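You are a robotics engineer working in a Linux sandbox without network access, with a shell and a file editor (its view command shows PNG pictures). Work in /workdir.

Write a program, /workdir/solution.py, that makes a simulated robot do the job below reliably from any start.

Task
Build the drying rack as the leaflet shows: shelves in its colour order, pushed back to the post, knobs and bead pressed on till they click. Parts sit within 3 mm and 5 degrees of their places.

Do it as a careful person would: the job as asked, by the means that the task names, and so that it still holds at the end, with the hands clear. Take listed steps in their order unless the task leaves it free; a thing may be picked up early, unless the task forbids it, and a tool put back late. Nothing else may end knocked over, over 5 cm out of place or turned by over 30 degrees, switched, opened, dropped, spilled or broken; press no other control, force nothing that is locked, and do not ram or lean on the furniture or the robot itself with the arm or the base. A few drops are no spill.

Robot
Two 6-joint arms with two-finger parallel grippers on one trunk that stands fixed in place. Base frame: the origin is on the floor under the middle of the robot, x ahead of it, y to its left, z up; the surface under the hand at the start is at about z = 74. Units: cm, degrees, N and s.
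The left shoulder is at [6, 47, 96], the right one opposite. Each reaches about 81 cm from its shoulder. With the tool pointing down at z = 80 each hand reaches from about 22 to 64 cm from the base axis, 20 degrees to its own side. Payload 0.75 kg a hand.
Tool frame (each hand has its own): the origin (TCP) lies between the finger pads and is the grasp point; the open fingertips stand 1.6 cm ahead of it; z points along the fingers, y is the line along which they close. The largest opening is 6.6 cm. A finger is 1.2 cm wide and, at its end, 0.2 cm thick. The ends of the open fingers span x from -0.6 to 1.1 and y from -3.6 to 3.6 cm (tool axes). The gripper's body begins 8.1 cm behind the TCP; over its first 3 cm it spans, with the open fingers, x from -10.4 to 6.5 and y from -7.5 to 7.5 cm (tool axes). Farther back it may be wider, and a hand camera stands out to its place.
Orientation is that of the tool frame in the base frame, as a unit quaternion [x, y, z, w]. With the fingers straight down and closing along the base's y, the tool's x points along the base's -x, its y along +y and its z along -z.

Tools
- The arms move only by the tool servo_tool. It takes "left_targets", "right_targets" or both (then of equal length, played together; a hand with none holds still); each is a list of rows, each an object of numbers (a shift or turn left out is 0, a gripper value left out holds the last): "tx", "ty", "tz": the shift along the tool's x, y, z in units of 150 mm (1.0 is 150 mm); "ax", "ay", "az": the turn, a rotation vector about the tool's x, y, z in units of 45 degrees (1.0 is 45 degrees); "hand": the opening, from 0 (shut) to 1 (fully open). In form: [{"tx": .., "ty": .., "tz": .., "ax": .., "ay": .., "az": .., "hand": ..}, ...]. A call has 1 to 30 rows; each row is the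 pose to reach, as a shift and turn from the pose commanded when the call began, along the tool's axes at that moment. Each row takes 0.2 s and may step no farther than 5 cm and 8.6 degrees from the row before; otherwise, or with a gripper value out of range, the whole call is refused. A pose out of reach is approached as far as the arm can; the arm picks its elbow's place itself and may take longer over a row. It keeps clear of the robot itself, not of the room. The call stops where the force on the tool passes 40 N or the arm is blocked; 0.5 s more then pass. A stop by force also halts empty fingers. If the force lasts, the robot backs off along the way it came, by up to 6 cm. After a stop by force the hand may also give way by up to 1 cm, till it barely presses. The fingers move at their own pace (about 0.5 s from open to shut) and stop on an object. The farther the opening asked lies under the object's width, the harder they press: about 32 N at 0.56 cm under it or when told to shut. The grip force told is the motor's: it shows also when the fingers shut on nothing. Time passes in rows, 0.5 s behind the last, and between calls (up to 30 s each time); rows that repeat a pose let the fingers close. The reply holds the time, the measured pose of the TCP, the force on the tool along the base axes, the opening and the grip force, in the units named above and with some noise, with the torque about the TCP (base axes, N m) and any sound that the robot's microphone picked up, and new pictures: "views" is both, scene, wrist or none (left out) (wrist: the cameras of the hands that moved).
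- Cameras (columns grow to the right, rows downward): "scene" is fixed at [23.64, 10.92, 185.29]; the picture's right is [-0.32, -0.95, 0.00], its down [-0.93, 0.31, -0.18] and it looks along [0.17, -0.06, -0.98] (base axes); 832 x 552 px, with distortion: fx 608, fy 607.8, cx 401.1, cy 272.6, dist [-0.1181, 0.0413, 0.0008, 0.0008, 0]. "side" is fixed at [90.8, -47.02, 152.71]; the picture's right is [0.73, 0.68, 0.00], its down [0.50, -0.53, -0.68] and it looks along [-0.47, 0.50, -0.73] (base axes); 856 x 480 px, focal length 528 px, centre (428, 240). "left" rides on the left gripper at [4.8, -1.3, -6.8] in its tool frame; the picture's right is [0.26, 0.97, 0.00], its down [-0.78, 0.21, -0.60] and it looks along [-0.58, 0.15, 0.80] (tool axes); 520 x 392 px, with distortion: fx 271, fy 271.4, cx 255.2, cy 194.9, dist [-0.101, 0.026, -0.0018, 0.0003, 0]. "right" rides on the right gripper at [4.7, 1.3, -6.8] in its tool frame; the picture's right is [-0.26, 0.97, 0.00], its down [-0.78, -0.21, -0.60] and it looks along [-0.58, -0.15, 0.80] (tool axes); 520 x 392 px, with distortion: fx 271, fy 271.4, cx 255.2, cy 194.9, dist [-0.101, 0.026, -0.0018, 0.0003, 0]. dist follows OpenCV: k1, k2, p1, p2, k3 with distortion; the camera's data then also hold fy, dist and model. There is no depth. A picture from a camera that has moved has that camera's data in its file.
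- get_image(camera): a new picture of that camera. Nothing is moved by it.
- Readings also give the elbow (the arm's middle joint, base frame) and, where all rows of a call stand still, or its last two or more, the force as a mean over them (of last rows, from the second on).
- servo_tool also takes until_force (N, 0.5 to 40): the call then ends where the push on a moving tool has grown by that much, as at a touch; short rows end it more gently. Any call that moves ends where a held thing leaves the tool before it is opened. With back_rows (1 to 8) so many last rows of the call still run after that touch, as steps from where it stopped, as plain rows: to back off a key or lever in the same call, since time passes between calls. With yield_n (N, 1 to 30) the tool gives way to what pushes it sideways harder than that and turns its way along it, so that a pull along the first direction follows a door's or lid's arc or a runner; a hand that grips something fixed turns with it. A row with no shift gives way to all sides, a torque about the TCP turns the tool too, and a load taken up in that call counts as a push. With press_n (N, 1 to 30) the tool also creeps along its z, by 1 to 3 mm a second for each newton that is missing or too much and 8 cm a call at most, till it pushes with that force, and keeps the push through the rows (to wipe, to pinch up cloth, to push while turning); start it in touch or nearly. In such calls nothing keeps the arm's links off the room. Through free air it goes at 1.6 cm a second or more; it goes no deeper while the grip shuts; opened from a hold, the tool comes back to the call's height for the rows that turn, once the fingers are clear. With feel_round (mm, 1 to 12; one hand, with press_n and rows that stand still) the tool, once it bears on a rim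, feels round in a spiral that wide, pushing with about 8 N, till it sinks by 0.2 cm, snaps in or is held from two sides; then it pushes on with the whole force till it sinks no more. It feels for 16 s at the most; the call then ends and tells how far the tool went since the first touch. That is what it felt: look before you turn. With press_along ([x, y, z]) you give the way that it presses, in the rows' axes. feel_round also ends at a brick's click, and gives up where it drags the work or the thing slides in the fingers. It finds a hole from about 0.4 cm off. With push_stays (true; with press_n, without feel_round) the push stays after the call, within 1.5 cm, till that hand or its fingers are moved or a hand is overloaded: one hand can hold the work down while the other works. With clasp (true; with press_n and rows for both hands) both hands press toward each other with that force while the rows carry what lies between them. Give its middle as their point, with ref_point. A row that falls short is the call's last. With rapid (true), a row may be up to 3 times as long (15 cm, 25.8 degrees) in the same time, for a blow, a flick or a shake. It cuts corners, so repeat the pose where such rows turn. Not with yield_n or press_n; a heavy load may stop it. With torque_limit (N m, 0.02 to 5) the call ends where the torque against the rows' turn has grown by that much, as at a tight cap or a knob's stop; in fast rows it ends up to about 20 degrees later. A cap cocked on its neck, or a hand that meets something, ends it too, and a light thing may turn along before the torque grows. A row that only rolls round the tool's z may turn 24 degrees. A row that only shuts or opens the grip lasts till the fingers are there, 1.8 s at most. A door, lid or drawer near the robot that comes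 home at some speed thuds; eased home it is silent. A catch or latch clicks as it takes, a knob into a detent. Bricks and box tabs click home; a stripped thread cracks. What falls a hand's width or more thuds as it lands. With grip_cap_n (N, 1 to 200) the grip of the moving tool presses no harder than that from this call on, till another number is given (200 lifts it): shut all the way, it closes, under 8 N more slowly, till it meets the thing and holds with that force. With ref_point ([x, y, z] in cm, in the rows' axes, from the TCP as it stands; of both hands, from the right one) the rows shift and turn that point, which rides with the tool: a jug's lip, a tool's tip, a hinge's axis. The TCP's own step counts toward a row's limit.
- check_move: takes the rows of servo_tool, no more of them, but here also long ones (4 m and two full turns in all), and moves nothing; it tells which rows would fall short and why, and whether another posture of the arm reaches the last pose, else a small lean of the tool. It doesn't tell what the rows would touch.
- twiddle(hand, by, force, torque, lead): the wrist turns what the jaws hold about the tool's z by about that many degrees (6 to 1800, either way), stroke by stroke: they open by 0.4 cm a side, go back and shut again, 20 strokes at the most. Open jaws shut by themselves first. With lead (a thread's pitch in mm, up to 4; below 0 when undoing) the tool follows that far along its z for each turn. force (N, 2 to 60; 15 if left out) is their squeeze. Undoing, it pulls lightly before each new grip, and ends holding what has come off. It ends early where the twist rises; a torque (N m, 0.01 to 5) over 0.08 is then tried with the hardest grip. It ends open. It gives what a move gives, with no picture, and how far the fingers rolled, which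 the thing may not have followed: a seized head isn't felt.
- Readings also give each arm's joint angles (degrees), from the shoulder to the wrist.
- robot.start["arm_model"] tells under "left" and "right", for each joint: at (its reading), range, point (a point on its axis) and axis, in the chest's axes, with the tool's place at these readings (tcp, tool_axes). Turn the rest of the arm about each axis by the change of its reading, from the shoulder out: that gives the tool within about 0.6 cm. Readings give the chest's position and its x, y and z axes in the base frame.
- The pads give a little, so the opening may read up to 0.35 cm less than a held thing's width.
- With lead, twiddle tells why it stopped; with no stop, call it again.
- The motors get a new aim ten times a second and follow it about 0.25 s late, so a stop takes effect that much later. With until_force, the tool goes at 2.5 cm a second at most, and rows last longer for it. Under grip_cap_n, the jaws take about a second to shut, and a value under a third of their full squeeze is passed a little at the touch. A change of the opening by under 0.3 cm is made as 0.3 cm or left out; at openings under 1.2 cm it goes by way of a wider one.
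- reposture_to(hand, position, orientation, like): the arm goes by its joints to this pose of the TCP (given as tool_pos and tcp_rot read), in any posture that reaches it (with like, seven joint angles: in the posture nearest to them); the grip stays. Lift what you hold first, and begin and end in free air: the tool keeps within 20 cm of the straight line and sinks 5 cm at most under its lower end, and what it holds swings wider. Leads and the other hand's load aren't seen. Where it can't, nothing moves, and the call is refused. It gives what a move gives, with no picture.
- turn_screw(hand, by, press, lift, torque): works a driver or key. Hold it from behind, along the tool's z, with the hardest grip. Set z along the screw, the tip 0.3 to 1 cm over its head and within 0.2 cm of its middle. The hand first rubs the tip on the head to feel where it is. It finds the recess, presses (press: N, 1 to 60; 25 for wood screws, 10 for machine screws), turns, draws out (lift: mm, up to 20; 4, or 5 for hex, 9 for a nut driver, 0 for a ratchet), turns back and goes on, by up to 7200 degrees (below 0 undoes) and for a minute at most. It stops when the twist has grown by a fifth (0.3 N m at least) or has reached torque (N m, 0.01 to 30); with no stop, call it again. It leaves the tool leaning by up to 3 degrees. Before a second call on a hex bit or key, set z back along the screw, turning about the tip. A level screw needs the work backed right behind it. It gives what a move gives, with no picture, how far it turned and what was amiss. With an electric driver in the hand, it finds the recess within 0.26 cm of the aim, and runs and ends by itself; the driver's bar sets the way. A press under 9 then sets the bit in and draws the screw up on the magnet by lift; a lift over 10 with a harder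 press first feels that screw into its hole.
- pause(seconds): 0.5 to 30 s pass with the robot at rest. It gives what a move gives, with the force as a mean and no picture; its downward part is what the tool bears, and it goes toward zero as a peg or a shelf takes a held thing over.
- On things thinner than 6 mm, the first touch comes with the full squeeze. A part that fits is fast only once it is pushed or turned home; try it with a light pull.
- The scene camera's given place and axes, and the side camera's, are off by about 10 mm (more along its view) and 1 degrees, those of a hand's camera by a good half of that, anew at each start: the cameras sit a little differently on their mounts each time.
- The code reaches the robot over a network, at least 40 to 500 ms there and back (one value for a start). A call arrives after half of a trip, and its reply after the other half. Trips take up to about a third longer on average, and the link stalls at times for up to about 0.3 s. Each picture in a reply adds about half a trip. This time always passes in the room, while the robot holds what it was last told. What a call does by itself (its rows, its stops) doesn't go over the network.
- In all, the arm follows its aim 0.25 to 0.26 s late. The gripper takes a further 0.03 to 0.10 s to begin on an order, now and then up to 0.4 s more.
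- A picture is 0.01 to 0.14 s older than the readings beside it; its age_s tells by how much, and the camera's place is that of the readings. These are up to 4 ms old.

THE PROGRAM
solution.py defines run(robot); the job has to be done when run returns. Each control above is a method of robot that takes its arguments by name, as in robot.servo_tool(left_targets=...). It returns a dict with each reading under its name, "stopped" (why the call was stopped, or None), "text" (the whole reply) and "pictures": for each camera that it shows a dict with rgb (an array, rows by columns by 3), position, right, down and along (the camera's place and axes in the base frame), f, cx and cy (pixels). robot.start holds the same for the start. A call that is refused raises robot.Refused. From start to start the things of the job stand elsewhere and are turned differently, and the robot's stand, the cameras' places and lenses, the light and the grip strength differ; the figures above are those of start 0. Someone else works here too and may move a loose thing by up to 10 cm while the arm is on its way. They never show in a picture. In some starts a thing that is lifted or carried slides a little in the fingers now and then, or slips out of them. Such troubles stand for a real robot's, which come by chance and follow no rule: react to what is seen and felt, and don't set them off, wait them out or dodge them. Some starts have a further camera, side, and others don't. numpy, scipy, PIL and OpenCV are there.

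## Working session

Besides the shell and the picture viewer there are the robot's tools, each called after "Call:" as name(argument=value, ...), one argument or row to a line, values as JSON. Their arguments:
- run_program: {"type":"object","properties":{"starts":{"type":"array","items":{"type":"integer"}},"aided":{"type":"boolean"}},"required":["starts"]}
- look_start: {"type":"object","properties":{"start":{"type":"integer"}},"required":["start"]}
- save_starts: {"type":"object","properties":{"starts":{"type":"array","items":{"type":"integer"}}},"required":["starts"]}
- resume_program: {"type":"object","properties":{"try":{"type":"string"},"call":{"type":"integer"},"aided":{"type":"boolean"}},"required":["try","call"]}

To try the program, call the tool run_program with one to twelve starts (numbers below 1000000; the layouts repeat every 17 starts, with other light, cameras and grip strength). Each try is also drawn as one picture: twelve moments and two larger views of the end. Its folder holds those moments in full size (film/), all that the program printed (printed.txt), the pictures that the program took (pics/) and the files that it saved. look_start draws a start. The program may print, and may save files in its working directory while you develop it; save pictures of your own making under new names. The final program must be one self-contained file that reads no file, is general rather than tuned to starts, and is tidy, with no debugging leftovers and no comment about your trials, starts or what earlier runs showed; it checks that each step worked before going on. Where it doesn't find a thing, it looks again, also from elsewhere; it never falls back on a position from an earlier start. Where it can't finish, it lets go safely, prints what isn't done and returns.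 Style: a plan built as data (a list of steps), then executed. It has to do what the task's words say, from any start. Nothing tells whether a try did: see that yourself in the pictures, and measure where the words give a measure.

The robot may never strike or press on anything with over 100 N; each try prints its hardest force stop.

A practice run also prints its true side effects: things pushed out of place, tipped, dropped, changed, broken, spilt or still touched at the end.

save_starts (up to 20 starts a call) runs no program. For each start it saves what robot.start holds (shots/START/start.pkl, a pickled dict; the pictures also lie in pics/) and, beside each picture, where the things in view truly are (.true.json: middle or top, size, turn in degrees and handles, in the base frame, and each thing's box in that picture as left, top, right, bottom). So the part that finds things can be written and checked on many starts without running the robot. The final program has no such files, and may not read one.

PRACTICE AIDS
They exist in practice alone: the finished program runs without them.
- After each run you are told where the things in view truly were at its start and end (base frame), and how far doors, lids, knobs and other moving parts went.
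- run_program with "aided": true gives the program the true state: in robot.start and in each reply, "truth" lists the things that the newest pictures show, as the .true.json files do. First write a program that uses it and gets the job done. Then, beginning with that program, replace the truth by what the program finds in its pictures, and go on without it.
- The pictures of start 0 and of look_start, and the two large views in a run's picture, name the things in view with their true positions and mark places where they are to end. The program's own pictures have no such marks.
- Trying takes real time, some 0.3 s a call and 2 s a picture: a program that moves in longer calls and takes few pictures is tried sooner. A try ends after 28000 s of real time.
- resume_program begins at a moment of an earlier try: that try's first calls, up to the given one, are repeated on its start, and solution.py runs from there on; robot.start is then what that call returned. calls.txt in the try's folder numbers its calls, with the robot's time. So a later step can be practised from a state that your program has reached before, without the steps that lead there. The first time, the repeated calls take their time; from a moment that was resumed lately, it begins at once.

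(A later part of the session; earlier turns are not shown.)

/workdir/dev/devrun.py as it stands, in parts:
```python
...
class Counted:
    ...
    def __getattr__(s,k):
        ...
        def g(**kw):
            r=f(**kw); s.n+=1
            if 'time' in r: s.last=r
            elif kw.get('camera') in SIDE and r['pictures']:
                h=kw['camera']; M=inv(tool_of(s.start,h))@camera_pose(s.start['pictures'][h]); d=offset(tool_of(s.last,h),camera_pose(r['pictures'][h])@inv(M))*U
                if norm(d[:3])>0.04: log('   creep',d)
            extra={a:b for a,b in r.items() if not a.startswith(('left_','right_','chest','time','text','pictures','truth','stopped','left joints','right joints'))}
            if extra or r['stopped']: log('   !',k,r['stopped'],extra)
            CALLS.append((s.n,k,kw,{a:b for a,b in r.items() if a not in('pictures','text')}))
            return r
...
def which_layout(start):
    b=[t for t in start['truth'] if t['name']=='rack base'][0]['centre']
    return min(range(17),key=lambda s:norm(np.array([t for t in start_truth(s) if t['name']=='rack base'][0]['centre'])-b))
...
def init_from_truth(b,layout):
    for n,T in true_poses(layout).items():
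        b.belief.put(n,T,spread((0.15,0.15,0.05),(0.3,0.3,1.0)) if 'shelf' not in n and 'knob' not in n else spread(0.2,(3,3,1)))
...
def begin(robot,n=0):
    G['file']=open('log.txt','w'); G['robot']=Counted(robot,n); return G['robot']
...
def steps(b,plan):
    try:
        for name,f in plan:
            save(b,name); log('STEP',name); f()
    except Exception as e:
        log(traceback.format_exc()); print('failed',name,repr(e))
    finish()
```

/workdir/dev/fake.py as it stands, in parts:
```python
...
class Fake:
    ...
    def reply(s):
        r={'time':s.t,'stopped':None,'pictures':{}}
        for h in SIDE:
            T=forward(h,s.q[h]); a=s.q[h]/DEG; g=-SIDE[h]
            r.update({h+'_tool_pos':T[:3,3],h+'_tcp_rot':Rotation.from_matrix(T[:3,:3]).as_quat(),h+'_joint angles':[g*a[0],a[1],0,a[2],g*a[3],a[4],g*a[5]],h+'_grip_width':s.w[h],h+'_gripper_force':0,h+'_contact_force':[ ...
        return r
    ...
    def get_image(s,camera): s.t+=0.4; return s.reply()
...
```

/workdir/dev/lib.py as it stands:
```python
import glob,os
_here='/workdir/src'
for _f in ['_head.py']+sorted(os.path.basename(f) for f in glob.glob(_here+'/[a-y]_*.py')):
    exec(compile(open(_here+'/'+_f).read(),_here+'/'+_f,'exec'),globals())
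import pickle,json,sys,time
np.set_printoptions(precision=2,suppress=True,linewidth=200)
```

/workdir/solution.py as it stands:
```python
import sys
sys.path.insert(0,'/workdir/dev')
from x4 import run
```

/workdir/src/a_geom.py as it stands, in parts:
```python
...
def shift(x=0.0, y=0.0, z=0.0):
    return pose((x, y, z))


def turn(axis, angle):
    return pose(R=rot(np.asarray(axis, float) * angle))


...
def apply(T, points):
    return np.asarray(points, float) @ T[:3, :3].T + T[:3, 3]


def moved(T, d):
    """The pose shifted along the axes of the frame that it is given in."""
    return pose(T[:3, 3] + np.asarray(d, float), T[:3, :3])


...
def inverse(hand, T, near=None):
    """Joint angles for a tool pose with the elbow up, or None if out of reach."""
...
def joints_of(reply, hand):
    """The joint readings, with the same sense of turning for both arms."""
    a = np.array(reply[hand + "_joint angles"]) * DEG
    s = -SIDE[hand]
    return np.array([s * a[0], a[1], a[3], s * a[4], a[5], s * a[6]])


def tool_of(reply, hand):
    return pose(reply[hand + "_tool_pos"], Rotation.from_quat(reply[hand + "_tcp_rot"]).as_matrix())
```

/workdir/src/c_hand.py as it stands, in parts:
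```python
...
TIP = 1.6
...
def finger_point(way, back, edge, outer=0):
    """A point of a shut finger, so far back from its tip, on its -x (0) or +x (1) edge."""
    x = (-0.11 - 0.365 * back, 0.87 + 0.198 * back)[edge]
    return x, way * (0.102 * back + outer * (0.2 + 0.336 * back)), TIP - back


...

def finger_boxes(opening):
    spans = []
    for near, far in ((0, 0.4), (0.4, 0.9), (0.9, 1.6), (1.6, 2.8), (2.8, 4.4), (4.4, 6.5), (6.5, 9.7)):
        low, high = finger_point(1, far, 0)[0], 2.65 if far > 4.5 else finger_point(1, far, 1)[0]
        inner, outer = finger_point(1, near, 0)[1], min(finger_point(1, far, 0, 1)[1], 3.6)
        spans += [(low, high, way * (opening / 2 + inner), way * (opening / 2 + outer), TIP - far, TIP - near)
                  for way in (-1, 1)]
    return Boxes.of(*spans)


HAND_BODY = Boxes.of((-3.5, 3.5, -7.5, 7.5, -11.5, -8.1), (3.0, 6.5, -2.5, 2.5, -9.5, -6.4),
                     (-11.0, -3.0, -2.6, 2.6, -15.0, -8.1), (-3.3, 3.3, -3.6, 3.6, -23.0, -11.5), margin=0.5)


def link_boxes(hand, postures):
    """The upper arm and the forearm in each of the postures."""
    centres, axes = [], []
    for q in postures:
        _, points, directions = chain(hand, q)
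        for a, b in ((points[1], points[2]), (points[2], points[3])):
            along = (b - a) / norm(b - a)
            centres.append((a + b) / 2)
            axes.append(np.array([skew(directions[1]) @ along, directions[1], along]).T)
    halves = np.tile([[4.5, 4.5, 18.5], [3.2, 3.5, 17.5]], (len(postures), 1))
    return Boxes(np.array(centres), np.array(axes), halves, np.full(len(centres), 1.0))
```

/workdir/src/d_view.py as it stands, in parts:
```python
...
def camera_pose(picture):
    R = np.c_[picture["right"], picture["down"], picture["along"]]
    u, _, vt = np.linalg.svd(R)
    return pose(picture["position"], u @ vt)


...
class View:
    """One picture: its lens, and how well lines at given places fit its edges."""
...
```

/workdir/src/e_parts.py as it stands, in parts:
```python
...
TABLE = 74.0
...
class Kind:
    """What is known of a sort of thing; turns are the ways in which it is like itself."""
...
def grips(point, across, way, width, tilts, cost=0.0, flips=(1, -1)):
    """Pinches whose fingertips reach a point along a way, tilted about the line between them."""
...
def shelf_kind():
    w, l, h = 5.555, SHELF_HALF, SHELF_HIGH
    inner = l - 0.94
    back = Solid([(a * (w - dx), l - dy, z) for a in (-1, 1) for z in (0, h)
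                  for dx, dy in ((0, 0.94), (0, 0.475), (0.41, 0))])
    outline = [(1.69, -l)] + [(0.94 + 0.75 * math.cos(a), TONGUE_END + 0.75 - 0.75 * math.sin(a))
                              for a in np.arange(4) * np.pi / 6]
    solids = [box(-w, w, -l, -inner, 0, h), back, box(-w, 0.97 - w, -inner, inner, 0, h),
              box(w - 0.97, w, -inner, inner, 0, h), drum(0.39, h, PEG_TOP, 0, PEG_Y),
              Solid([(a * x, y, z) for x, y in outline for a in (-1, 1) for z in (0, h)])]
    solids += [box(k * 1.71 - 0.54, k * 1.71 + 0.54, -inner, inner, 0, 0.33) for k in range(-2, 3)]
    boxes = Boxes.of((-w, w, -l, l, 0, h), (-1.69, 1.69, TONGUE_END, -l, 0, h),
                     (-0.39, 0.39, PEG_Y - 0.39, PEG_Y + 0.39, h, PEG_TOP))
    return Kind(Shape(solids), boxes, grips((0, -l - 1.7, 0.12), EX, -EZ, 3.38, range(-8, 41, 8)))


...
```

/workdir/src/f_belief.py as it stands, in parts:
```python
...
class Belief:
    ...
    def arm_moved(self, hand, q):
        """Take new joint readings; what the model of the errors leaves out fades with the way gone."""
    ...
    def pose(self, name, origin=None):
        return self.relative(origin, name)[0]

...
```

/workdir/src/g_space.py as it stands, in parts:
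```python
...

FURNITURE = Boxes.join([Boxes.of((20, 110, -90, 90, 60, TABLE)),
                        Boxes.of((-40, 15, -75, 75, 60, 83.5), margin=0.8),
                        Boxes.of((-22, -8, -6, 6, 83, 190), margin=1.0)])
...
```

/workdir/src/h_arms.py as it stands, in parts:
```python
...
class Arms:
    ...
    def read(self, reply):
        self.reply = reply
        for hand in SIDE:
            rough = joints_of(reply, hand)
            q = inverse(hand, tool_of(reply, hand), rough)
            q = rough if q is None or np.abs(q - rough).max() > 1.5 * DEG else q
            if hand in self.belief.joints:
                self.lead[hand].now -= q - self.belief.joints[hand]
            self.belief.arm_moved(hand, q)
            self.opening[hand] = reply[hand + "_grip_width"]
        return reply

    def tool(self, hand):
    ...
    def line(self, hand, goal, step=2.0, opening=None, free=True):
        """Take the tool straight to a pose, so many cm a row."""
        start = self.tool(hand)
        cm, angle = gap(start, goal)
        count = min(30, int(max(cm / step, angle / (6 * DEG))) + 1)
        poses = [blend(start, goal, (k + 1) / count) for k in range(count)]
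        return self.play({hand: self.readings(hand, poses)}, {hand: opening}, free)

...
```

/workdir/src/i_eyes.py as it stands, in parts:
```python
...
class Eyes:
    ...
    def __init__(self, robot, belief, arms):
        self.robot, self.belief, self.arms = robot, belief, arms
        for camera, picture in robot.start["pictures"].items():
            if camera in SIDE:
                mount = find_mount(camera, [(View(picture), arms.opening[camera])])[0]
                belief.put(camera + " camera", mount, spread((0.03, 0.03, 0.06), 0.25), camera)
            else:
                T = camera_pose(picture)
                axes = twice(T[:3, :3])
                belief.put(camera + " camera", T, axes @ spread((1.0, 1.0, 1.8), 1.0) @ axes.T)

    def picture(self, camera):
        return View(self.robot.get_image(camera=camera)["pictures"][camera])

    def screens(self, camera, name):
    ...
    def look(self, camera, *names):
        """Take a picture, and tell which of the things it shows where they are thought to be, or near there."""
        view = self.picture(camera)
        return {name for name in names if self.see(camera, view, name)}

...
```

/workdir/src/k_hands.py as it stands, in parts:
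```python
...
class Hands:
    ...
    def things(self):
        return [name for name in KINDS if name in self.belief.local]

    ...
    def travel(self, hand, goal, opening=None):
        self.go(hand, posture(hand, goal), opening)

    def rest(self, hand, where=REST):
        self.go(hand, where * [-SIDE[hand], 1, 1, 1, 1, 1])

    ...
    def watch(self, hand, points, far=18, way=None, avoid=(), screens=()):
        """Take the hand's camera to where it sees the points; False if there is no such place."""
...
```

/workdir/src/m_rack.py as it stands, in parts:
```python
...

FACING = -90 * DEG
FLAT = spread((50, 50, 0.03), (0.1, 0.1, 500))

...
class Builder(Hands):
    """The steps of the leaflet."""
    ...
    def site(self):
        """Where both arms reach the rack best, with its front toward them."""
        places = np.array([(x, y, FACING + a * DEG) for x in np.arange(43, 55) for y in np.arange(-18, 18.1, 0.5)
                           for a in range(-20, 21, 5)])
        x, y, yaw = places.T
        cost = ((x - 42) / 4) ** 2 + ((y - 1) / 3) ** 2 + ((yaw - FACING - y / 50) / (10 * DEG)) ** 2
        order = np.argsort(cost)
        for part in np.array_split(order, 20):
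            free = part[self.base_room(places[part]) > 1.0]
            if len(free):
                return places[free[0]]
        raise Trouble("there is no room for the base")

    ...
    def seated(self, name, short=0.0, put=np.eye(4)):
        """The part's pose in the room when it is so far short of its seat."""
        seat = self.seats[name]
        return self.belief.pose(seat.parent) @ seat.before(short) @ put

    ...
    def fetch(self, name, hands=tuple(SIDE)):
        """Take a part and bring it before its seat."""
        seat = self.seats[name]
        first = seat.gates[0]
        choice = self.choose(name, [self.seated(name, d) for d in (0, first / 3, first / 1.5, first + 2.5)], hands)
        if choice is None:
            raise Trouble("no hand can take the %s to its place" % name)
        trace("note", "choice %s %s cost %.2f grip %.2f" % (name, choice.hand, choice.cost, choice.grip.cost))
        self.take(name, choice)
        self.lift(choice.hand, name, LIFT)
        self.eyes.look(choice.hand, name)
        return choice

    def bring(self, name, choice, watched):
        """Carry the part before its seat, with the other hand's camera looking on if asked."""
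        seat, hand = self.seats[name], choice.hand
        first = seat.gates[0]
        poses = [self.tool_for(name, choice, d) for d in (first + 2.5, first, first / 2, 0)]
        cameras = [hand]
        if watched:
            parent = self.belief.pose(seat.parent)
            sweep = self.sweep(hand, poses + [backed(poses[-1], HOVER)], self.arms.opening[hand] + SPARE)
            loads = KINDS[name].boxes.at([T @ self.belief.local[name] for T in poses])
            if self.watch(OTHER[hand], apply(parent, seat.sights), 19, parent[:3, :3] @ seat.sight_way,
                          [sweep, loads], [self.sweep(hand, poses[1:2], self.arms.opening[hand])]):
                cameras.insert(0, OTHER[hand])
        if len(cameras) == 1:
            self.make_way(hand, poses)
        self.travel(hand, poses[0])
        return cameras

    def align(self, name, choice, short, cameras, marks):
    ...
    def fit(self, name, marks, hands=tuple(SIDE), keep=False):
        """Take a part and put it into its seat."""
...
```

```bash
cd /workdir; python - <<'E'
p='src/c_hand.py'; s=open(p).read()
a=s.index('def finger_boxes'); b=s.index('def link_boxes')
s=s[:a]+'''def finger_boxes(opening):
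    spans = []
    for near, far in ((0, 0.4), (0.4, 0.9), (0.9, 1.6), (1.6, 2.6), (2.6, 3.8), (3.8, 5.0), (5.0, 7.0), (7.0, 8.8)):
        low, high = {7.0: (-2.8, 2.8), 8.8: (-2.2, 2.0)}.get(far, [finger_point(1, far, edge)[0] for edge in (0, 1)])
        inner, outer = finger_point(1, near, 0)[1], min(finger_point(1, far, 0, 1)[1], 2.9)
        spans += [(low, high, way * (opening / 2 + inner), way * (opening / 2 + outer), TIP - far, TIP - near)
                  for way in (-1, 1)]
    return Boxes.of(*spans)


HAND_BODY = Boxes.join([
    Boxes.of((-2.1, 1.6, -7.6, 7.6, -9.7, -7.0), (1.6, 6.5, -2.4, 2.4, -9.0, -6.6), (-4.2, 1.6, -2.6, 2.6, -13.3, -8.0),
             (-7.5, -4.0, -2.2, 2.2, -13.3, -11.2), (-3.8, 3.8, -3.8, 3.8, -22.5, -13.0), margin=0.4),
    Boxes.of((-2.2, 2.2, -2.2, 2.2, -1.2, 1.2), margin=0.4).at(shift(-8.8, 0, -11.2) @ turn(EY, 25 * DEG))])


'''+s[b:]
open(p,'w').write(s)
p='src/g_space.py'; s=open(p).read()
s=s.replace("Boxes.of((20, 110, -90, 90, 60, TABLE))","Boxes.of((18, 110, -90, 90, 60, TABLE))").replace("Boxes.of((-40, 15, -75, 75, 60, 83.5), margin=0.8)","Boxes.of((-40, 18, -75, 75, 60, 83.6), margin=0.5)")
open(p,'w').write(s)
p='src/e_parts.py'; s=open(p).read()
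s=s.replace("    return Kind(Shape(solids), boxes, grips((0, -l - 1.7, 0.12), EX, -EZ, 3.38, range(-8, 41, 8)))",
"""    pinches = [g for y, cost in ((-8.8, 0.0), (-7.5, 0.1))
               for g in grips((0, y, 0.12), EX, -EZ, 3.38, (-16, -8, 0, 4, 8, 12, 16, 24, 32), cost)]
    return Kind(Shape(solids), boxes, pinches)""")
open(p,'w').write(s)
p='src/h_arms.py'; s=open(p).read()
s=s.replace('''            rough = joints_of(reply, hand)
            q = inverse(hand, tool_of(reply, hand), rough)
            q = rough if q is None or np.abs(q - rough).max() > 1.5 * DEG else q
            if hand in self.belief.joints:
                self.lead[hand].now -= q - self.belief.joints[hand]
            self.belief.arm_moved(hand, q)
            self.opening[hand] = reply[hand + "_grip_width"]
        return reply
''','''            self.read_tool(hand, tool_of(reply, hand), joints_of(reply, hand))
            self.opening[hand] = reply[hand + "_grip_width"]
        return reply

    def read_tool(self, hand, T, rough):
        q = inverse(hand, T, rough)
        q = rough if q is None or np.abs(q - rough).max() > 1.5 * DEG else q
        if hand in self.belief.joints:
            self.lead[hand].now -= q - self.belief.joints[hand]
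        self.belief.arm_moved(hand, q)
''')
open(p,'w').write(s)
p='src/i_eyes.py'; s=open(p).read()
s=s.replace('''        self.robot, self.belief, self.arms = robot, belief, arms
        for camera, picture in robot.start["pictures"].items():
            if camera in SIDE:
''','''        self.robot, self.belief, self.arms = robot, belief, arms
        self.to_tool = {}
        for camera, picture in robot.start["pictures"].items():
            if camera in SIDE:
                self.to_tool[camera] = inv(camera_pose(picture)) @ tool_of(robot.start, camera)
''').replace('''        return View(self.robot.get_image(camera=camera)["pictures"][camera])
''','''        picture = self.robot.get_image(camera=camera)["pictures"][camera]
        if camera in SIDE:
            self.arms.read_tool(camera, camera_pose(picture) @ self.to_tool[camera], self.belief.joints[camera])
        return View(picture)
''')
open(p,'w').write(s)
p='src/m_rack.py'; s=open(p).read()
s=s.replace("np.arange(43, 55)","np.arange(44, 55)").replace("first + 2.5","first + STANDOFF").replace("FACING = -90 * DEG","FACING = -90 * DEG\nSTANDOFF = 1.8")
open(p,'w').write(s)
p='dev/devrun.py'; s=open(p).read()
s=s.replace("'stopped','left joints'","'stopped','taken','left joints'")
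open(p,'w').write(s)
E
cat > dev/fk.sh <<'E'
cd /workdir/dev; S=${1:-t13}; sed 's#/tmp/fk#/tmp/fk2#g' $S.py > /workdir/dev/_b.py; python $S.py 0 1 2 3 4 5 6 7 8 > /tmp/a.txt 2>&1 & python _b.py 9 10 11 12 13 14 15 16 > /tmp/b.txt 2>&1; wait; cat /tmp/a.txt /tmp/b.txt | sed "s/'//g; s/ shelf//g; s/ panel//g; s/left/L/g; s/right/R/g"
E
sh dev/fk.sh
```

```text
failed blue Trouble(no clear way for the L arm)
0 10s  [site [44.    1.   -1.57], drag L 18/18 0.00, L L 0.05 0.05, R R 0.08 0.05, post L 0.33 0.28, yoke R 0.48 0.20, rod L 0.14 0.05, blue L 0.01 0.01] []
failed blue Trouble(no clear way for the L arm)
1 8s  [site [44.    2.5  -1.57], drag L 25/39 0.44, drag L 12/12 0.00, L L 0.04 0.00, R R 0.22 0.20, post L 0.30 0.28, yoke R 0.54 0.44, rod L 0.08 0.05, blue L 0.17 0.01] []
failed blue Trouble(no clear way for the L arm)
2 9s  [site [44.    3.   -1.57], drag L 27/27 0.00, L L 0.01 0.00, R R 0.22 0.20, post L 0.30 0.28, yoke R 0.53 0.44, rod L 0.09 0.05, blue L 0.20 0.01] []
failed green Trouble(no clear way for the R arm)
3 10s  [site [47.    9.5  -1.48], drag L 30/30 0.11, L L 0.00 0.00, R R 1.08 0.79, post L 0.13 0.13, yoke R 2.33 1.59, rod L 0.10 0.05, no clear way for the R arm, no clear way for the R arm, blue L 0.37 0.01, green R 2.32 0.61] []
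failed blue Trouble(no clear way for the L arm)
4 9s  [site [44.    3.   -1.57], drag L 27/27 0.00, L L 0.01 0.00, R R 0.22 0.20, post L 0.31 0.13, yoke R 0.54 0.44, rod L 0.09 0.05, blue L 0.39 0.01] []
failed green Trouble(no clear way for the R arm)
5 9s  [site [44.   -5.   -1.57], drag R 7/7 0.00, L L 0.27 0.20, R R 0.00 0.00, post L 2.25 1.01, yoke R 0.08 0.05, rod L 0.24 0.20, blue L 0.49 0.38, green R 0.04 0.03] []
failed green Trouble(no clear way for the R arm)
6 9s  [site [44.   -4.5  -1.48], drag R 27/27 0.00, L L 0.28 0.20, R R 0.00 0.00, post L 1.24 1.01, yoke R 0.14 0.05, rod L 0.21 0.05, blue L 0.66 0.03, green R 0.04 0.03] []
failed blue Trouble(no hand can take the blue to its place)
7 5s  [site [45.    0.   -1.66], drag R 9/9 0.11, L L 0.07 0.05, R R 0.07 0.05, post L 1.11 0.78, yoke R 0.37 0.20, rod L 0.09 0.05] []
failed blue Trouble(no clear way for the L arm)
8 8s  [site [44.    3.   -1.57], drag L 25/25 0.00, L L 0.01 0.00, R R 0.22 0.20, post L 0.31 0.28, yoke R 0.54 0.44, rod L 0.09 0.05, blue L 0.39 0.01] []
failed green Trouble(no clear way for the R arm)
9 9s  [site [44.    1.   -1.57], drag R 26/26 0.11, L L 0.05 0.05, R R 0.08 0.05, post L 0.34 0.28, yoke R 0.47 0.20, rod L 0.13 0.05, blue L 0.04 0.01, green R 0.09 0.03] []
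failed blue Trouble(no clear way for the L arm)
10 10s  [site [44.   -1.5  -1.57], drag R 27/28 0.44, drag L 1/1 0.00, L L 0.12 0.05, R R 0.05 0.05, post L 0.90 0.28, yoke R 0.24 0.20, rod L 0.11 0.05, blue L 0.01 0.01] []
failed blue Trouble(no clear way for the L arm)
11 9s  [site [44.    3.   -1.57], drag L 26/26 0.44, L L 0.01 0.00, R R 0.22 0.20, post L 0.31 0.28, yoke R 0.54 0.44, rod L 0.08 0.05, blue L 0.39 0.01] []
failed green Trouble(no hand can take the green to its place)
12 6s  [site [44.    0.   -1.57], drag R 10/10 0.11, L L 0.05 0.05, R R 0.05 0.05, post L 0.51 0.28, yoke R 0.32 0.20, rod L 0.12 0.05, blue L 0.01 0.01] []
failed blue Trouble(no clear way for the L arm)
13 9s  [site [44.    1.   -1.57], drag R 6/6 0.11, L L 0.05 0.05, R R 0.08 0.05, post L 0.33 0.28, yoke R 0.48 0.20, rod L 0.13 0.05, blue L 0.01 0.01] []
failed blue Trouble(no clear way for the L arm)
14 7s  [site [44.   -4.   -1.57], drag R 22/22 0.11, L L 0.22 0.20, R R 0.00 0.00, post L 1.54 1.01, yoke R 0.16 0.05, rod L 0.24 0.20, blue L 0.11 0.01] []
failed green Trouble(no hand can take the green to its place)
15 6s  [site [44.    1.   -1.57], drag R 6/6 0.00, L L 0.05 0.05, R R 0.08 0.05, post L 0.33 0.28, yoke R 0.47 0.20, rod L 0.14 0.05, blue L 0.04 0.01] []
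failed blue Trouble(no hand can take the blue to its place)
16 4s  [site [44.    1.   -1.57], drag R 21/21 0.00, L L 0.05 0.05, R R 0.08 0.05, post L 0.33 0.28, yoke R 0.47 0.20, rod L 0.15 0.05] []
```

```bash
cd /workdir; python - <<'E'
p='src/m_rack.py'; s=open(p).read()
s=s.replace("np.arange(44, 55)","np.arange(46, 55)").replace("((x - 42) / 4) ** 2","((x - 44) / 4) ** 2")
s=s.replace('''        self.travel(hand, poses[0])
        return cameras
''','''        if seat.slides:
            above = moved(poses[0], EZ * max(0.0, PLATFORM + 3 - self.seated(name)[2, 3]))
            self.travel(hand, moved(above, -self.way(name) * 1.5))
            self.arms.line(hand, above)
            self.arms.line(hand, poses[0], 1.0)
        else:
            self.travel(hand, poses[0])
        return cameras
''')
open(p,'w').write(s)
p='src/g_space.py'; s=open(p).read()
s=s.replace("FURNITURE = ","PLATFORM = 83.6\nFURNITURE = ").replace("60, 83.6)","60, PLATFORM)")
open(p,'w').write(s)
E
sh dev/fk.sh
cat > dev/x5.py <<'E'
from devrun import *
def run(robot):
    R=begin(robot); b=Builder(R); init_from_truth(b,which_layout(robot.start))
    def survey():
        for h in SIDE: b.rest(h)
        b.eyes.look('scene',*b.things())
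        for h in SIDE:
            T=b.belief.pose('base'); P=apply(T,KINDS['base'].shape.corners[::3])
            if b.watch(h,P,26): b.eyes.look(h,'base',h+' board')
            b.rest(h)
    steps(b,[('survey',survey),('base',b.square_base),('left panel',lambda:b.fit('left panel',['base'])),('right panel',lambda:b.fit('right panel',['base','left panel']))])
E
sed -i 's/x4/x5/' solution.py
```

```text
0 9s  222  310.9  [site [46.    1.   -1.57], drag L 18/18 0.00, L L 0.06 0.05, R R 0.22 0.20, post L 0.78 0.28, yoke R 0.54 0.44, rod L 0.11 0.05, blue L 0.01 0.01, green R 1.54 0.13, yellow L 0.08 0.00, red R 0.09 0.03] []
failed green Trouble(no hand can take the green to its place)
1 8s  [site [46.    1.   -1.57], drag L 36/40 0.44, drag L 4/4 0.00, L L 0.06 0.05, R R 0.22 0.20, post L 0.79 0.28, yoke R 0.55 0.44, rod L 0.11 0.05, blue L 0.17 0.01] []
2 9s  220  302.4  [site [46.    3.   -1.57], drag L 28/28 0.00, L L 0.05 0.05, R R 0.26 0.20, post L 0.36 0.28, yoke R 0.72 0.44, rod L 0.13 0.05, blue L 0.20 0.01, green R 1.05 0.13, yellow L 0.06 0.03, red R 0.22 0.13] []
failed yoke Trouble(no hand can take the yoke to its place)
3 5s  [site [49.   9.  -1.4], drag L 29/29 0.00, L L 0.00 0.00, R R 1.04 0.79, post L 0.14 0.13] []
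4 12s  224  329.4  [site [46.    3.   -1.57], drag L 27/27 0.00, L L 0.05 0.05, R R 0.23 0.20, post L 0.37 0.28, yoke R 0.73 0.44, rod L 0.13 0.05, blue L 0.39 0.01, green R 0.51 0.03, yellow L 0.05 0.03, red R 0.60 0.07] []
failed post Trouble(no hand can take the post to its place)
5 3s  [site [46.   -5.   -1.57], drag R 7/7 0.00, L L 0.50 0.44, R R 0.02 0.00] []
failed post Trouble(no hand can take the post to its place)
6 3s  [site [46.   -5.   -1.57], drag R 27/27 0.00, L L 0.50 0.44, R R 0.02 0.00] []
failed blue Trouble(no hand can take the blue to its place)
7 5s  [site [46.    0.5  -1.57], drag R 8/8 0.11, L L 0.09 0.05, R R 0.22 0.20, post L 0.99 0.28, yoke R 0.53 0.44, rod L 0.11 0.05] []
failed green Trouble(no hand can take the green to its place)
8 9s  [site [46.    3.   -1.57], drag L 26/26 0.00, L L 0.05 0.05, R R 0.23 0.20, post L 0.37 0.28, yoke R 0.73 0.44, rod L 0.13 0.05, blue L 0.39 0.01] []
9 8s  222  318.7  [site [46.    1.   -1.57], drag R 26/26 0.11, L L 0.07 0.05, R R 0.22 0.20, post L 0.81 0.28, yoke R 0.51 0.44, rod L 0.11 0.05, blue L 0.04 0.01, green R 0.09 0.03, yellow L 0.35 0.03, red R 0.31 0.01] []
10 9s  234  321.2  [site [46.   -1.   -1.57], drag R 28/32 0.44, drag R 4/4 0.00, L L 0.22 0.20, R R 0.06 0.05, post L 1.23 1.01, yoke R 0.47 0.20, rod L 0.20 0.05, blue L 0.01 0.01, green R 3.30 0.28, yellow L 0.24 0.00, red R 0.03 0.00] []
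11 11s  236  336.3  [site [46.    3.5  -1.48], drag L 25/26 0.44, drag L 1/1 0.00, L L 0.05 0.05, R R 0.23 0.20, post L 0.30 0.28, yoke R 0.99 0.79, rod L 0.15 0.05, blue L 0.39 0.01, green R 0.16 0.03, yellow L 0.82 0.10, red R 0.96 0.01] []
failed green Trouble(no hand can take the green to its place)
12 7s  [site [46.    0.5  -1.57], drag R 9/9 0.11, L L 0.09 0.05, R R 0.22 0.20, post L 0.99 0.28, yoke R 0.53 0.44, rod L 0.11 0.05, blue L 0.01 0.01] []
13 10s  220  303.8  [site [46.    1.   -1.57], drag R 5/5 0.11, L L 0.06 0.05, R R 0.22 0.20, post L 0.79 0.28, yoke R 0.54 0.44, rod L 0.11 0.05, blue L 0.01 0.01, green R 0.04 0.03, yellow L 0.00 0.00, red R 0.04 0.03] []
14 14s  220  308.6  [site [46.   -4.   -1.57], drag R 22/22 0.11, L L 0.31 0.20, R R 0.05 0.05, post R 2.10 1.64, no clear way for the L arm, no clear way for the L arm, yoke R 0.23 0.20, rod L 0.24 0.20, blue L 0.77 0.01, green R 0.06 0.03, yellow L 0.16 0.13, red R 0.00 0.00] []
failed green Trouble(no hand can take the green to its place)
15 7s  [site [46.    1.   -1.57], drag R 5/5 0.00, L L 0.06 0.05, R R 0.22 0.20, post L 0.79 0.28, yoke R 0.51 0.44, rod L 0.11 0.05, blue L 0.04 0.01] []
failed blue Trouble(no hand can take the blue to its place)
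16 5s  [site [46.    1.   -1.57], drag R 22/22 0.00, L L 0.06 0.05, R R 0.22 0.20, post L 0.78 0.28, yoke R 0.54 0.44, rod L 0.12 0.05] []
```

Call:
run_program(
  starts=[15,0],
  aided=true,
)

```text
start 15: the program ran to its end; ended at 118 s after 106 calls; force stops 0; side effects: none; picture: runs/008_start15/film.png
truly, at the start (base frame, cm): rack base middle [49.6, -3.4, 75.0], turned -90.0 degrees; side panel middle [49.0, 38.1, 85.4], turned -90.0 degrees; side panel middle [49.0, -44.1, 85.4], turned 90.0 degrees; stop post middle [45.5, 14.5, 82.1], turned -90.0 degrees; yoke middle [51.8, -30.0, 76.0], turned -90.0 degrees; handle rod middle [52.1, 22.9, 76.1], turned 0.0 degrees; slatted shelf middle [32.2, 18.7, 75.5], turned -90.0 degrees; slatted shelf middle [32.2, -39.3, 75.5], turned -90.0 degrees; slatted shelf middle [31.0, 40.8, 75.5], turned 169.0 degrees; slatted shelf middle [32.2, -24.7, 75.5], turned -90.0 degrees; end bead middle [45.1, -20.5, 75.7], turned -180.0 degrees; shelf knob middle [46.1, 18.3, 75.5], turned 0.0 degrees; shelf knob middle [34.8, -13.0, 74.9], turned -35.0 degrees; shelf knob middle [58.1, 26.2, 74.9], turned 79.0 degrees; shelf knob middle [45.0, -36.0, 75.5], turned 90.0 degrees; rack board middle [39.0, 26.0, 75.1], turned -90.0 degrees
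truly, at the end (base frame, cm): rack base middle [46.7, 0.6, 75.0], turned -92.0 degrees; side panel middle [46.1, 6.3, 85.1], turned -92.0 degrees; side panel middle [45.6, -5.0, 85.1], turned 88.0 degrees; stop post middle [45.5, 14.5, 82.1], turned -90.0 degrees; yoke middle [51.8, -30.0, 76.0], turned -90.0 degrees; handle rod middle [52.1, 22.9, 76.1], turned 0.0 degrees; slatted shelf middle [32.2, 18.7, 75.5], turned -90.0 degrees; slatted shelf middle [32.2, -39.3, 75.5], turned -90.0 degrees; slatted shelf middle [31.0, 40.8, 75.5], turned 169.0 degrees; slatted shelf middle [32.2, -24.7, 75.5], turned -90.0 degrees; end bead middle [45.1, -20.5, 75.7], turned -180.0 degrees; shelf knob middle [46.1, 18.3, 75.5], turned 1.0 degrees; shelf knob middle [34.8, -13.0, 74.9], turned -35.0 degrees; shelf knob middle [58.1, 26.2, 74.9], turned 79.0 degrees; shelf knob middle [45.0, -36.0, 75.5], turned 90.0 degrees; rack board middle [39.0, 26.0, 75.1], turned -90.0 degrees

start 0: the program ran to its end; ended at 32 s after 17 calls; force stops 0; side effects: none; picture: runs/008_start0/film.png
truly, at the start (base frame, cm): rack base middle [51.2, 2.3, 75.0], turned -22.0 degrees; side panel middle [54.0, 43.1, 85.4], turned -90.0 degrees; side panel middle [51.9, -39.0, 85.4], turned 87.0 degrees; stop post middle [50.5, 19.5, 82.1], turned -90.0 degrees; yoke middle [55.4, -25.1, 76.0], turned -93.0 degrees; handle rod middle [57.1, 27.9, 76.1], turned 0.0 degrees; slatted shelf middle [40.0, 20.5, 75.5], turned 95.0 degrees; slatted shelf middle [35.4, -33.3, 75.5], turned -93.0 degrees; slatted shelf middle [37.3, 48.2, 75.4], turned 90.0 degrees; slatted shelf middle [36.2, -18.8, 75.5], turned -93.0 degrees; end bead middle [49.3, -15.3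, 75.7], turned 177.0 degrees; shelf knob middle [61.6, 16.3, 75.2], turned 131.0 degrees; shelf knob middle [46.6, -10.9, 75.3], turned -178.0 degrees; shelf knob middle [63.3, 24.3, 74.9], turned 24.0 degrees; shelf knob middle [48.2, -27.5, 75.5], turned -37.0 degrees; rack board middle [42.6, -26.4, 75.1], turned -93.0 degrees
truly, at the end (base frame, cm): rack base middle [50.9, 2.4, 75.0], turned -23.0 degrees; side panel middle [54.0, 43.1, 85.4], turned -90.0 degrees; side panel middle [51.9, -39.0, 85.4], turned 87.0 degrees; stop post middle [50.5, 19.5, 82.1], turned -90.0 degrees; yoke middle [55.4, -25.1, 76.0], turned -93.0 degrees; handle rod middle [57.1, 27.9, 76.1], turned 0.0 degrees; slatted shelf middle [40.0, 20.5, 75.5], turned 95.0 degrees; slatted shelf middle [35.4, -33.3, 75.5], turned -93.0 degrees; slatted shelf middle [37.3, 48.2, 75.4], turned 90.0 degrees; slatted shelf middle [36.2, -18.8, 75.5], turned -93.0 degrees; end bead middle [49.3, -15.3, 75.7], turned 177.0 degrees; shelf knob middle [61.6, 16.3, 75.2], turned 131.0 degrees; shelf knob middle [46.6, -10.9, 75.3], turned -178.0 degrees; shelf knob middle [63.3, 24.3, 74.9], turned 24.0 degrees; shelf knob middle [48.2, -27.5, 75.5], turned -37.0 degrees; rack board middle [44.0, 31.0, 75.1], turned -90.0 degrees
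failed base Trouble('the fingers did not get down to the base')
```

```bash
cd /workdir/runs; grep -v "see scene" 008_start15/log.txt | cut -c1-140; echo; grep -v "see scene" 008_start0/log.txt | cut -c1-140 | head -24
```

```text
   0    0.0 STEP survey
   5    7.8    creep [-0.04 -0.03 -0.   -0.14  0.05  0.08]
   5    7.8   see left base sup 0.80 n 447 far 24 sur 2 [-0.33  0.1   0.02 -0.52 -1.29 -0.31]
   5    7.8   see left left board sup 0.68 n 152 far 24 sur 23 [-0.13  0.03  0.05  0.25  0.58  0.57]
   8   12.6    creep [-0.    0.03 -0.03  0.18  0.09  0.07]
   8   12.6   see right base sup 0.78 n 419 far 24 sur 4 [ 0.48  0.38  0.16 -2.07  1.35 -0.95]
   8   12.6   see right right board sup 0.76 n 120 far 25 sur 24 [-0.07  0.17 -0.24  0.62 -0.85 -0.68]
   9   15.5 STEP base
   9   15.5   note site [46.    1.   -1.57]
   9   15.5   note drag right 5/5 cost 0.00
  11   18.8    creep [-0.01 -0.02 -0.06 -0.32  0.37  0.06]
  11   18.8   see right base sup 0.89 n 400 far 16 sur 1 [ 0.07  0.13 -0.04  0.04 -0.19 -0.24]
  17   24.9   note grip base 2.18 for 2.22, force 32.5
  23   30.8    creep [-0.04 -0.01  0.02 -0.35  0.33 -0.06]
  23   30.8   see right base sup 0.88 n 353 far 15 sur 1 [-0.18 -0.1  -0.14  0.17 -0.97  0.93]
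  23   30.8 STEP left panel
  23   30.8   note choice left panel left cost 0.14 grip 0.05
  25   32.8   see left left panel sup 0.65 n 409 far 15 sur 3 [ 0.06 -0.03 -0.35  0.35 -0.05 -0.07]
  31   38.9   note grip left panel 0.86 for 0.86, force 33.1
  33   40.1    creep [-0.01 -0.03  0.04 -0.07  0.09  0.  ]
  33   40.1   see left left panel sup 0.70 n 317 far 9 sur 2 [ 0.05  0.06 -0.16 -0.11  0.26 -0.04]
  37   49.3   see right base sup 0.82 n 257 far 20 sur 3 [ 0.02 -0.16  0.03  0.21 -0.2  -0.21]
  37   49.3   see right left panel sup 0.66 n 414 far 17 sur 3 [-0.25 -0.01  0.22 -0.6   0.   -0.61]
  38   49.3   see left base sup 0.79 n 150 far 29 sur 7 [ 0.05  0.11 -0.12 -0.32  0.2   0.15]
  38   49.3   see left left panel sup 0.69 n 318 far 9 sur 1 [ 0.02 -0.01 -0.02  0.06 -0.    0.11]
  38   49.3   note align left panel change 0.11 miss [-0.2  -0.09 -0.08]
  44   55.1   miss left panel [ 0.17 -0.09 -0.17]
  45   56.5   miss left panel [-0.12  0.33 -0.81]
  47   57.5   see right base sup 0.82 n 257 far 20 sur 1 [ 0.   -0.01  0.04  0.03 -0.12 -0.08]
  47   57.5   see right left panel sup 0.67 n 415 far 17 sur 11 [ 0.1   0.15  0.16 -0.46  0.29  0.29]
  48   57.5    creep [-0.04  0.    0.02 -0.07  0.04 -0.02]
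  48   57.5   see left base sup 0.84 n 117 far 30 sur 2 [ 0.04 -0.03  0.01  0.07  0.21  0.3 ]
  48   57.5   see left left panel sup 0.76 n 387 far 10 sur 17 [ 0.23  0.07 -0.02 -0.21  0.74  0.38]
  48   57.5   note align left panel change 0.11 miss [ 0.04 -0.35 -0.32]
  54   63.0   miss left panel [0.14 0.12 0.12]
  55   64.2   miss left panel [ 0.05  0.11 -0.1 ]
  58   67.1   note press left panel 3.0 N: short -0.18 F [8.2, -9.6, 12.5]
  58   67.1   miss left panel [ 0.05 -0.01  0.18]
  61   70.5   see right base sup 0.79 n 206 far 20 sur 3 [-0.01 -0.05  0.03 -0.08 -0.1  -0.19]
  61   70.5   see right left panel sup 0.76 n 411 far 17 sur 1 [ 0.03 -0.03 -0.07 -0.04  0.43 -0.  ]
  61   70.5   seat left panel [-0.09 -0.02 -0.18 -0.13  0.32  0.54]
  61   70.5 STEP right panel
  61   70.5   note choice right panel right cost 0.22 grip 0.20
  63   74.5    creep [ 0.02 -0.05  0.04  0.09 -0.01 -0.12]
  63   74.5   see right right panel sup 0.60 n 528 far 19 sur 3 [ 0.14  0.1  -0.11  0.4   0.22  0.33]
  70   81.4   note grip right panel 0.88 for 0.86, force 32.8
  72   82.6   see right right panel sup 0.48 n 468 far 13 sur 3 [ 0.01  0.09 -0.18  0.02 -0.01  0.09]
  76   91.8    creep [-0.03 -0.01  0.05 -0.27  0.17 -0.1 ]
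  76   91.8   see left base sup 0.85 n 209 far 20 sur 5 [-0.17 -0.11  0.05 -0.23  0.14  0.14]
  76   91.8   see left left panel sup 0.61 n 60 far 7 sur 5 [-0.06 -0.13 -0.02  0.29  0.18 -0.43]
  76   91.8   see left right panel sup 0.61 n 429 far 17 sur 1 [ 0.13  0.07 -0.05 -0.23 -0.13  0.34]
  77   91.8   see right base sup 0.90 n 63 far 30 sur 0 [-0.    0.01  0.02  0.03 -0.01 -0.04]
  77   91.8   see right left panel sup 0.72 n 331 far 22 sur 6 [-0.12  0.04 -0.11 -0.11  0.17  0.32]
  77   91.8   see right right panel sup 0.77 n 464 far 13 sur 4 [ 0.07  0.06 -0.13  0.1   0.15  0.06]
  77   91.8   note align right panel change 0.15 miss [0.13 0.27 0.78]
  83   97.7   miss right panel [0.19 0.5  0.15]
  84   99.0   miss right panel [-0.31 -0.49 -0.87]
  86  100.0    creep [-0.03 -0.01  0.05 -0.27  0.18 -0.1 ]
  86  100.0   see left base sup 0.86 n 234 far 21 sur 2 [-0.01 -0.01  0.05 -0.13  0.18  0.12]
  86  100.0   see left left panel sup 0.76 n 59 far 7 sur 9 [-0.02 -0.01 -0.02 -0.18  0.09  0.1 ]
  86  100.0   see left right panel sup 0.64 n 437 far 17 sur 12 [-0.04  0.17  0.04 -0.2  -0.41 -0.25]
  87  100.0    creep [ 0.03  0.01  0.15  0.11 -0.11 -0.04]
  87  100.0   see right base sup 0.87 n 64 far 31 sur 1 [-0.05 -0.    0.03  0.11 -0.09 -0.25]
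  87  100.0   see right left panel sup 0.75 n 304 far 22 sur 4 [-0.09  0.06 -0.09 -0.14 -0.07 -0.28]
  87  100.0   see right right panel sup 0.70 n 389 far 11 sur 4 [-0.08  0.05 -0.05 -0.07 -0.35 -0.1 ]
  87  100.0   note align right panel change 0.11 miss [ 0.12  0.12 -0.24]
  93  105.6   miss right panel [ 0.   -0.02 -0.19]
  94  107.0   miss right panel [-0.54 -0.27 -0.84]
  96  108.2    creep [-0.03 -0.01  0.05 -0.23  0.2  -0.1 ]
  96  108.2   see left base sup 0.84 n 213 far 20 sur 2 [-0.01 -0.02  0.05 -0.12  0.14  0.16]
  96  108.2   see left left panel sup 0.70 n 60 far 7 sur 3 [-0.02  0.01 -0.03 -0.06  0.08 -0.  ]
  96  108.2   see left right panel sup 0.63 n 441 far 17 sur 6 [-0.13  0.03 -0.06  0.2  -0.31 -0.28]
  97  108.2    creep [-0.02 -0.03  0.06 -0.1  -0.08  0.03]
  97  108.2   see right base sup 0.90 n 62 far 30 sur 2 [-0.01 -0.04 -0.02  0.27 -0.03 -0.04]
  97  108.2   see right left panel sup 0.75 n 325 far 22 sur 3 [-0.08  0.04 -0.08 -0.13 -0.02 -0.18]
  97  108.2   see right right panel sup 0.74 n 470 far 13 sur 9 [ 0.12  0.   -0.08  0.14  0.22  0.32]
  97  108.2   note align right panel change 0.09 miss [0.24 0.1  0.27]
  99  110.6   miss right panel [-0.   -0.   -0.01]
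 100  111.8   miss right panel [-0.04  0.01  0.01]
 103  114.6   note press right panel 3.0 N: short -0.19 F [-4.8, -7.3, 4.2]
 103  114.6   miss right panel [0.17 0.44 0.19]
 106  118.2    creep [-0.03 -0.01  0.05 -0.22  0.2  -0.1 ]
 106  118.2   see left base sup 0.82 n 206 far 21 sur 33 [-0.02 -0.13  0.04  0.41  0.18  0.89]
 106  118.2   see left left panel sup 0.65 n 59 far 7 sur 10 [ 0.03  0.1  -0.12 -0.34 -0.15 -1.01]
 106  118.2   see left right panel sup 0.61 n 460 far 18 sur 10 [ 0.12 -0.19 -0.24  0.09  0.07 -0.38]
 106  118.2   seat right panel [-0.05 -0.21 -0.17 -0.77  0.79 -0.05]

   0    0.0 STEP survey
   5    8.7    creep [ 0.03 -0.06 -0.03 -0.15 -0.19 -0.06]
   5    8.7   see left base sup 0.80 n 408 far 23 sur 10 [-0.3  -0.52  0.25  1.46 -2.76  6.87]
   5    8.7   see left left board sup 0.80 n 105 far 26 sur 10 [ 0.06  0.14 -0.13  0.21  0.51  0.39]
   8   15.7    creep [ 0.04  0.02 -0.03 -0.12 -0.27 -0.06]
   8   15.7   see right base sup 0.73 n 430 far 24 sur 2 [-0.5  -0.33  0.04  1.16 -1.55 -0.09]
   8   15.7   see right right board sup 0.93 n 42 far 17 sur 1 [ 0.07 -0.03 -0.1   0.15  0.1   0.16]
   9   20.1 STEP base
   9   20.1   note site [46.    1.   -1.57]
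   9   20.1   note drag left 24/24 cost 0.00
  11   23.3    creep [ 0.04 -0.06 -0.11 -0.28 -0.23  0.38]
  11   23.3   see left base sup 0.87 n 265 far 14 sur 3 [-0.09  0.06 -0.26 -0.49 -0.03  0.01]
  17   32.0 Traceback (most recent call last):
  File "/workdir/dev/devrun.py", line 86, in steps
    save(b,name); log('STEP',name); f()
                                    ~^^
  File "/workdir/src/m_rack.py", line 143, in square_base
    self.drag(choice, path[:count])
    ~~~~~~~~~^^^^^^^^^^^^^^^^^^^^^^
  File "/workdir/src/m_rack.py", line 149, in drag
    self.take("base", choice)
    ~~~~~~~~~^^^^^^^^^^^^^^^^
  File "/workdir/src/k_hands.py", line 188, in take
    raise Trouble("the fingers did not get down to the " + name)
```

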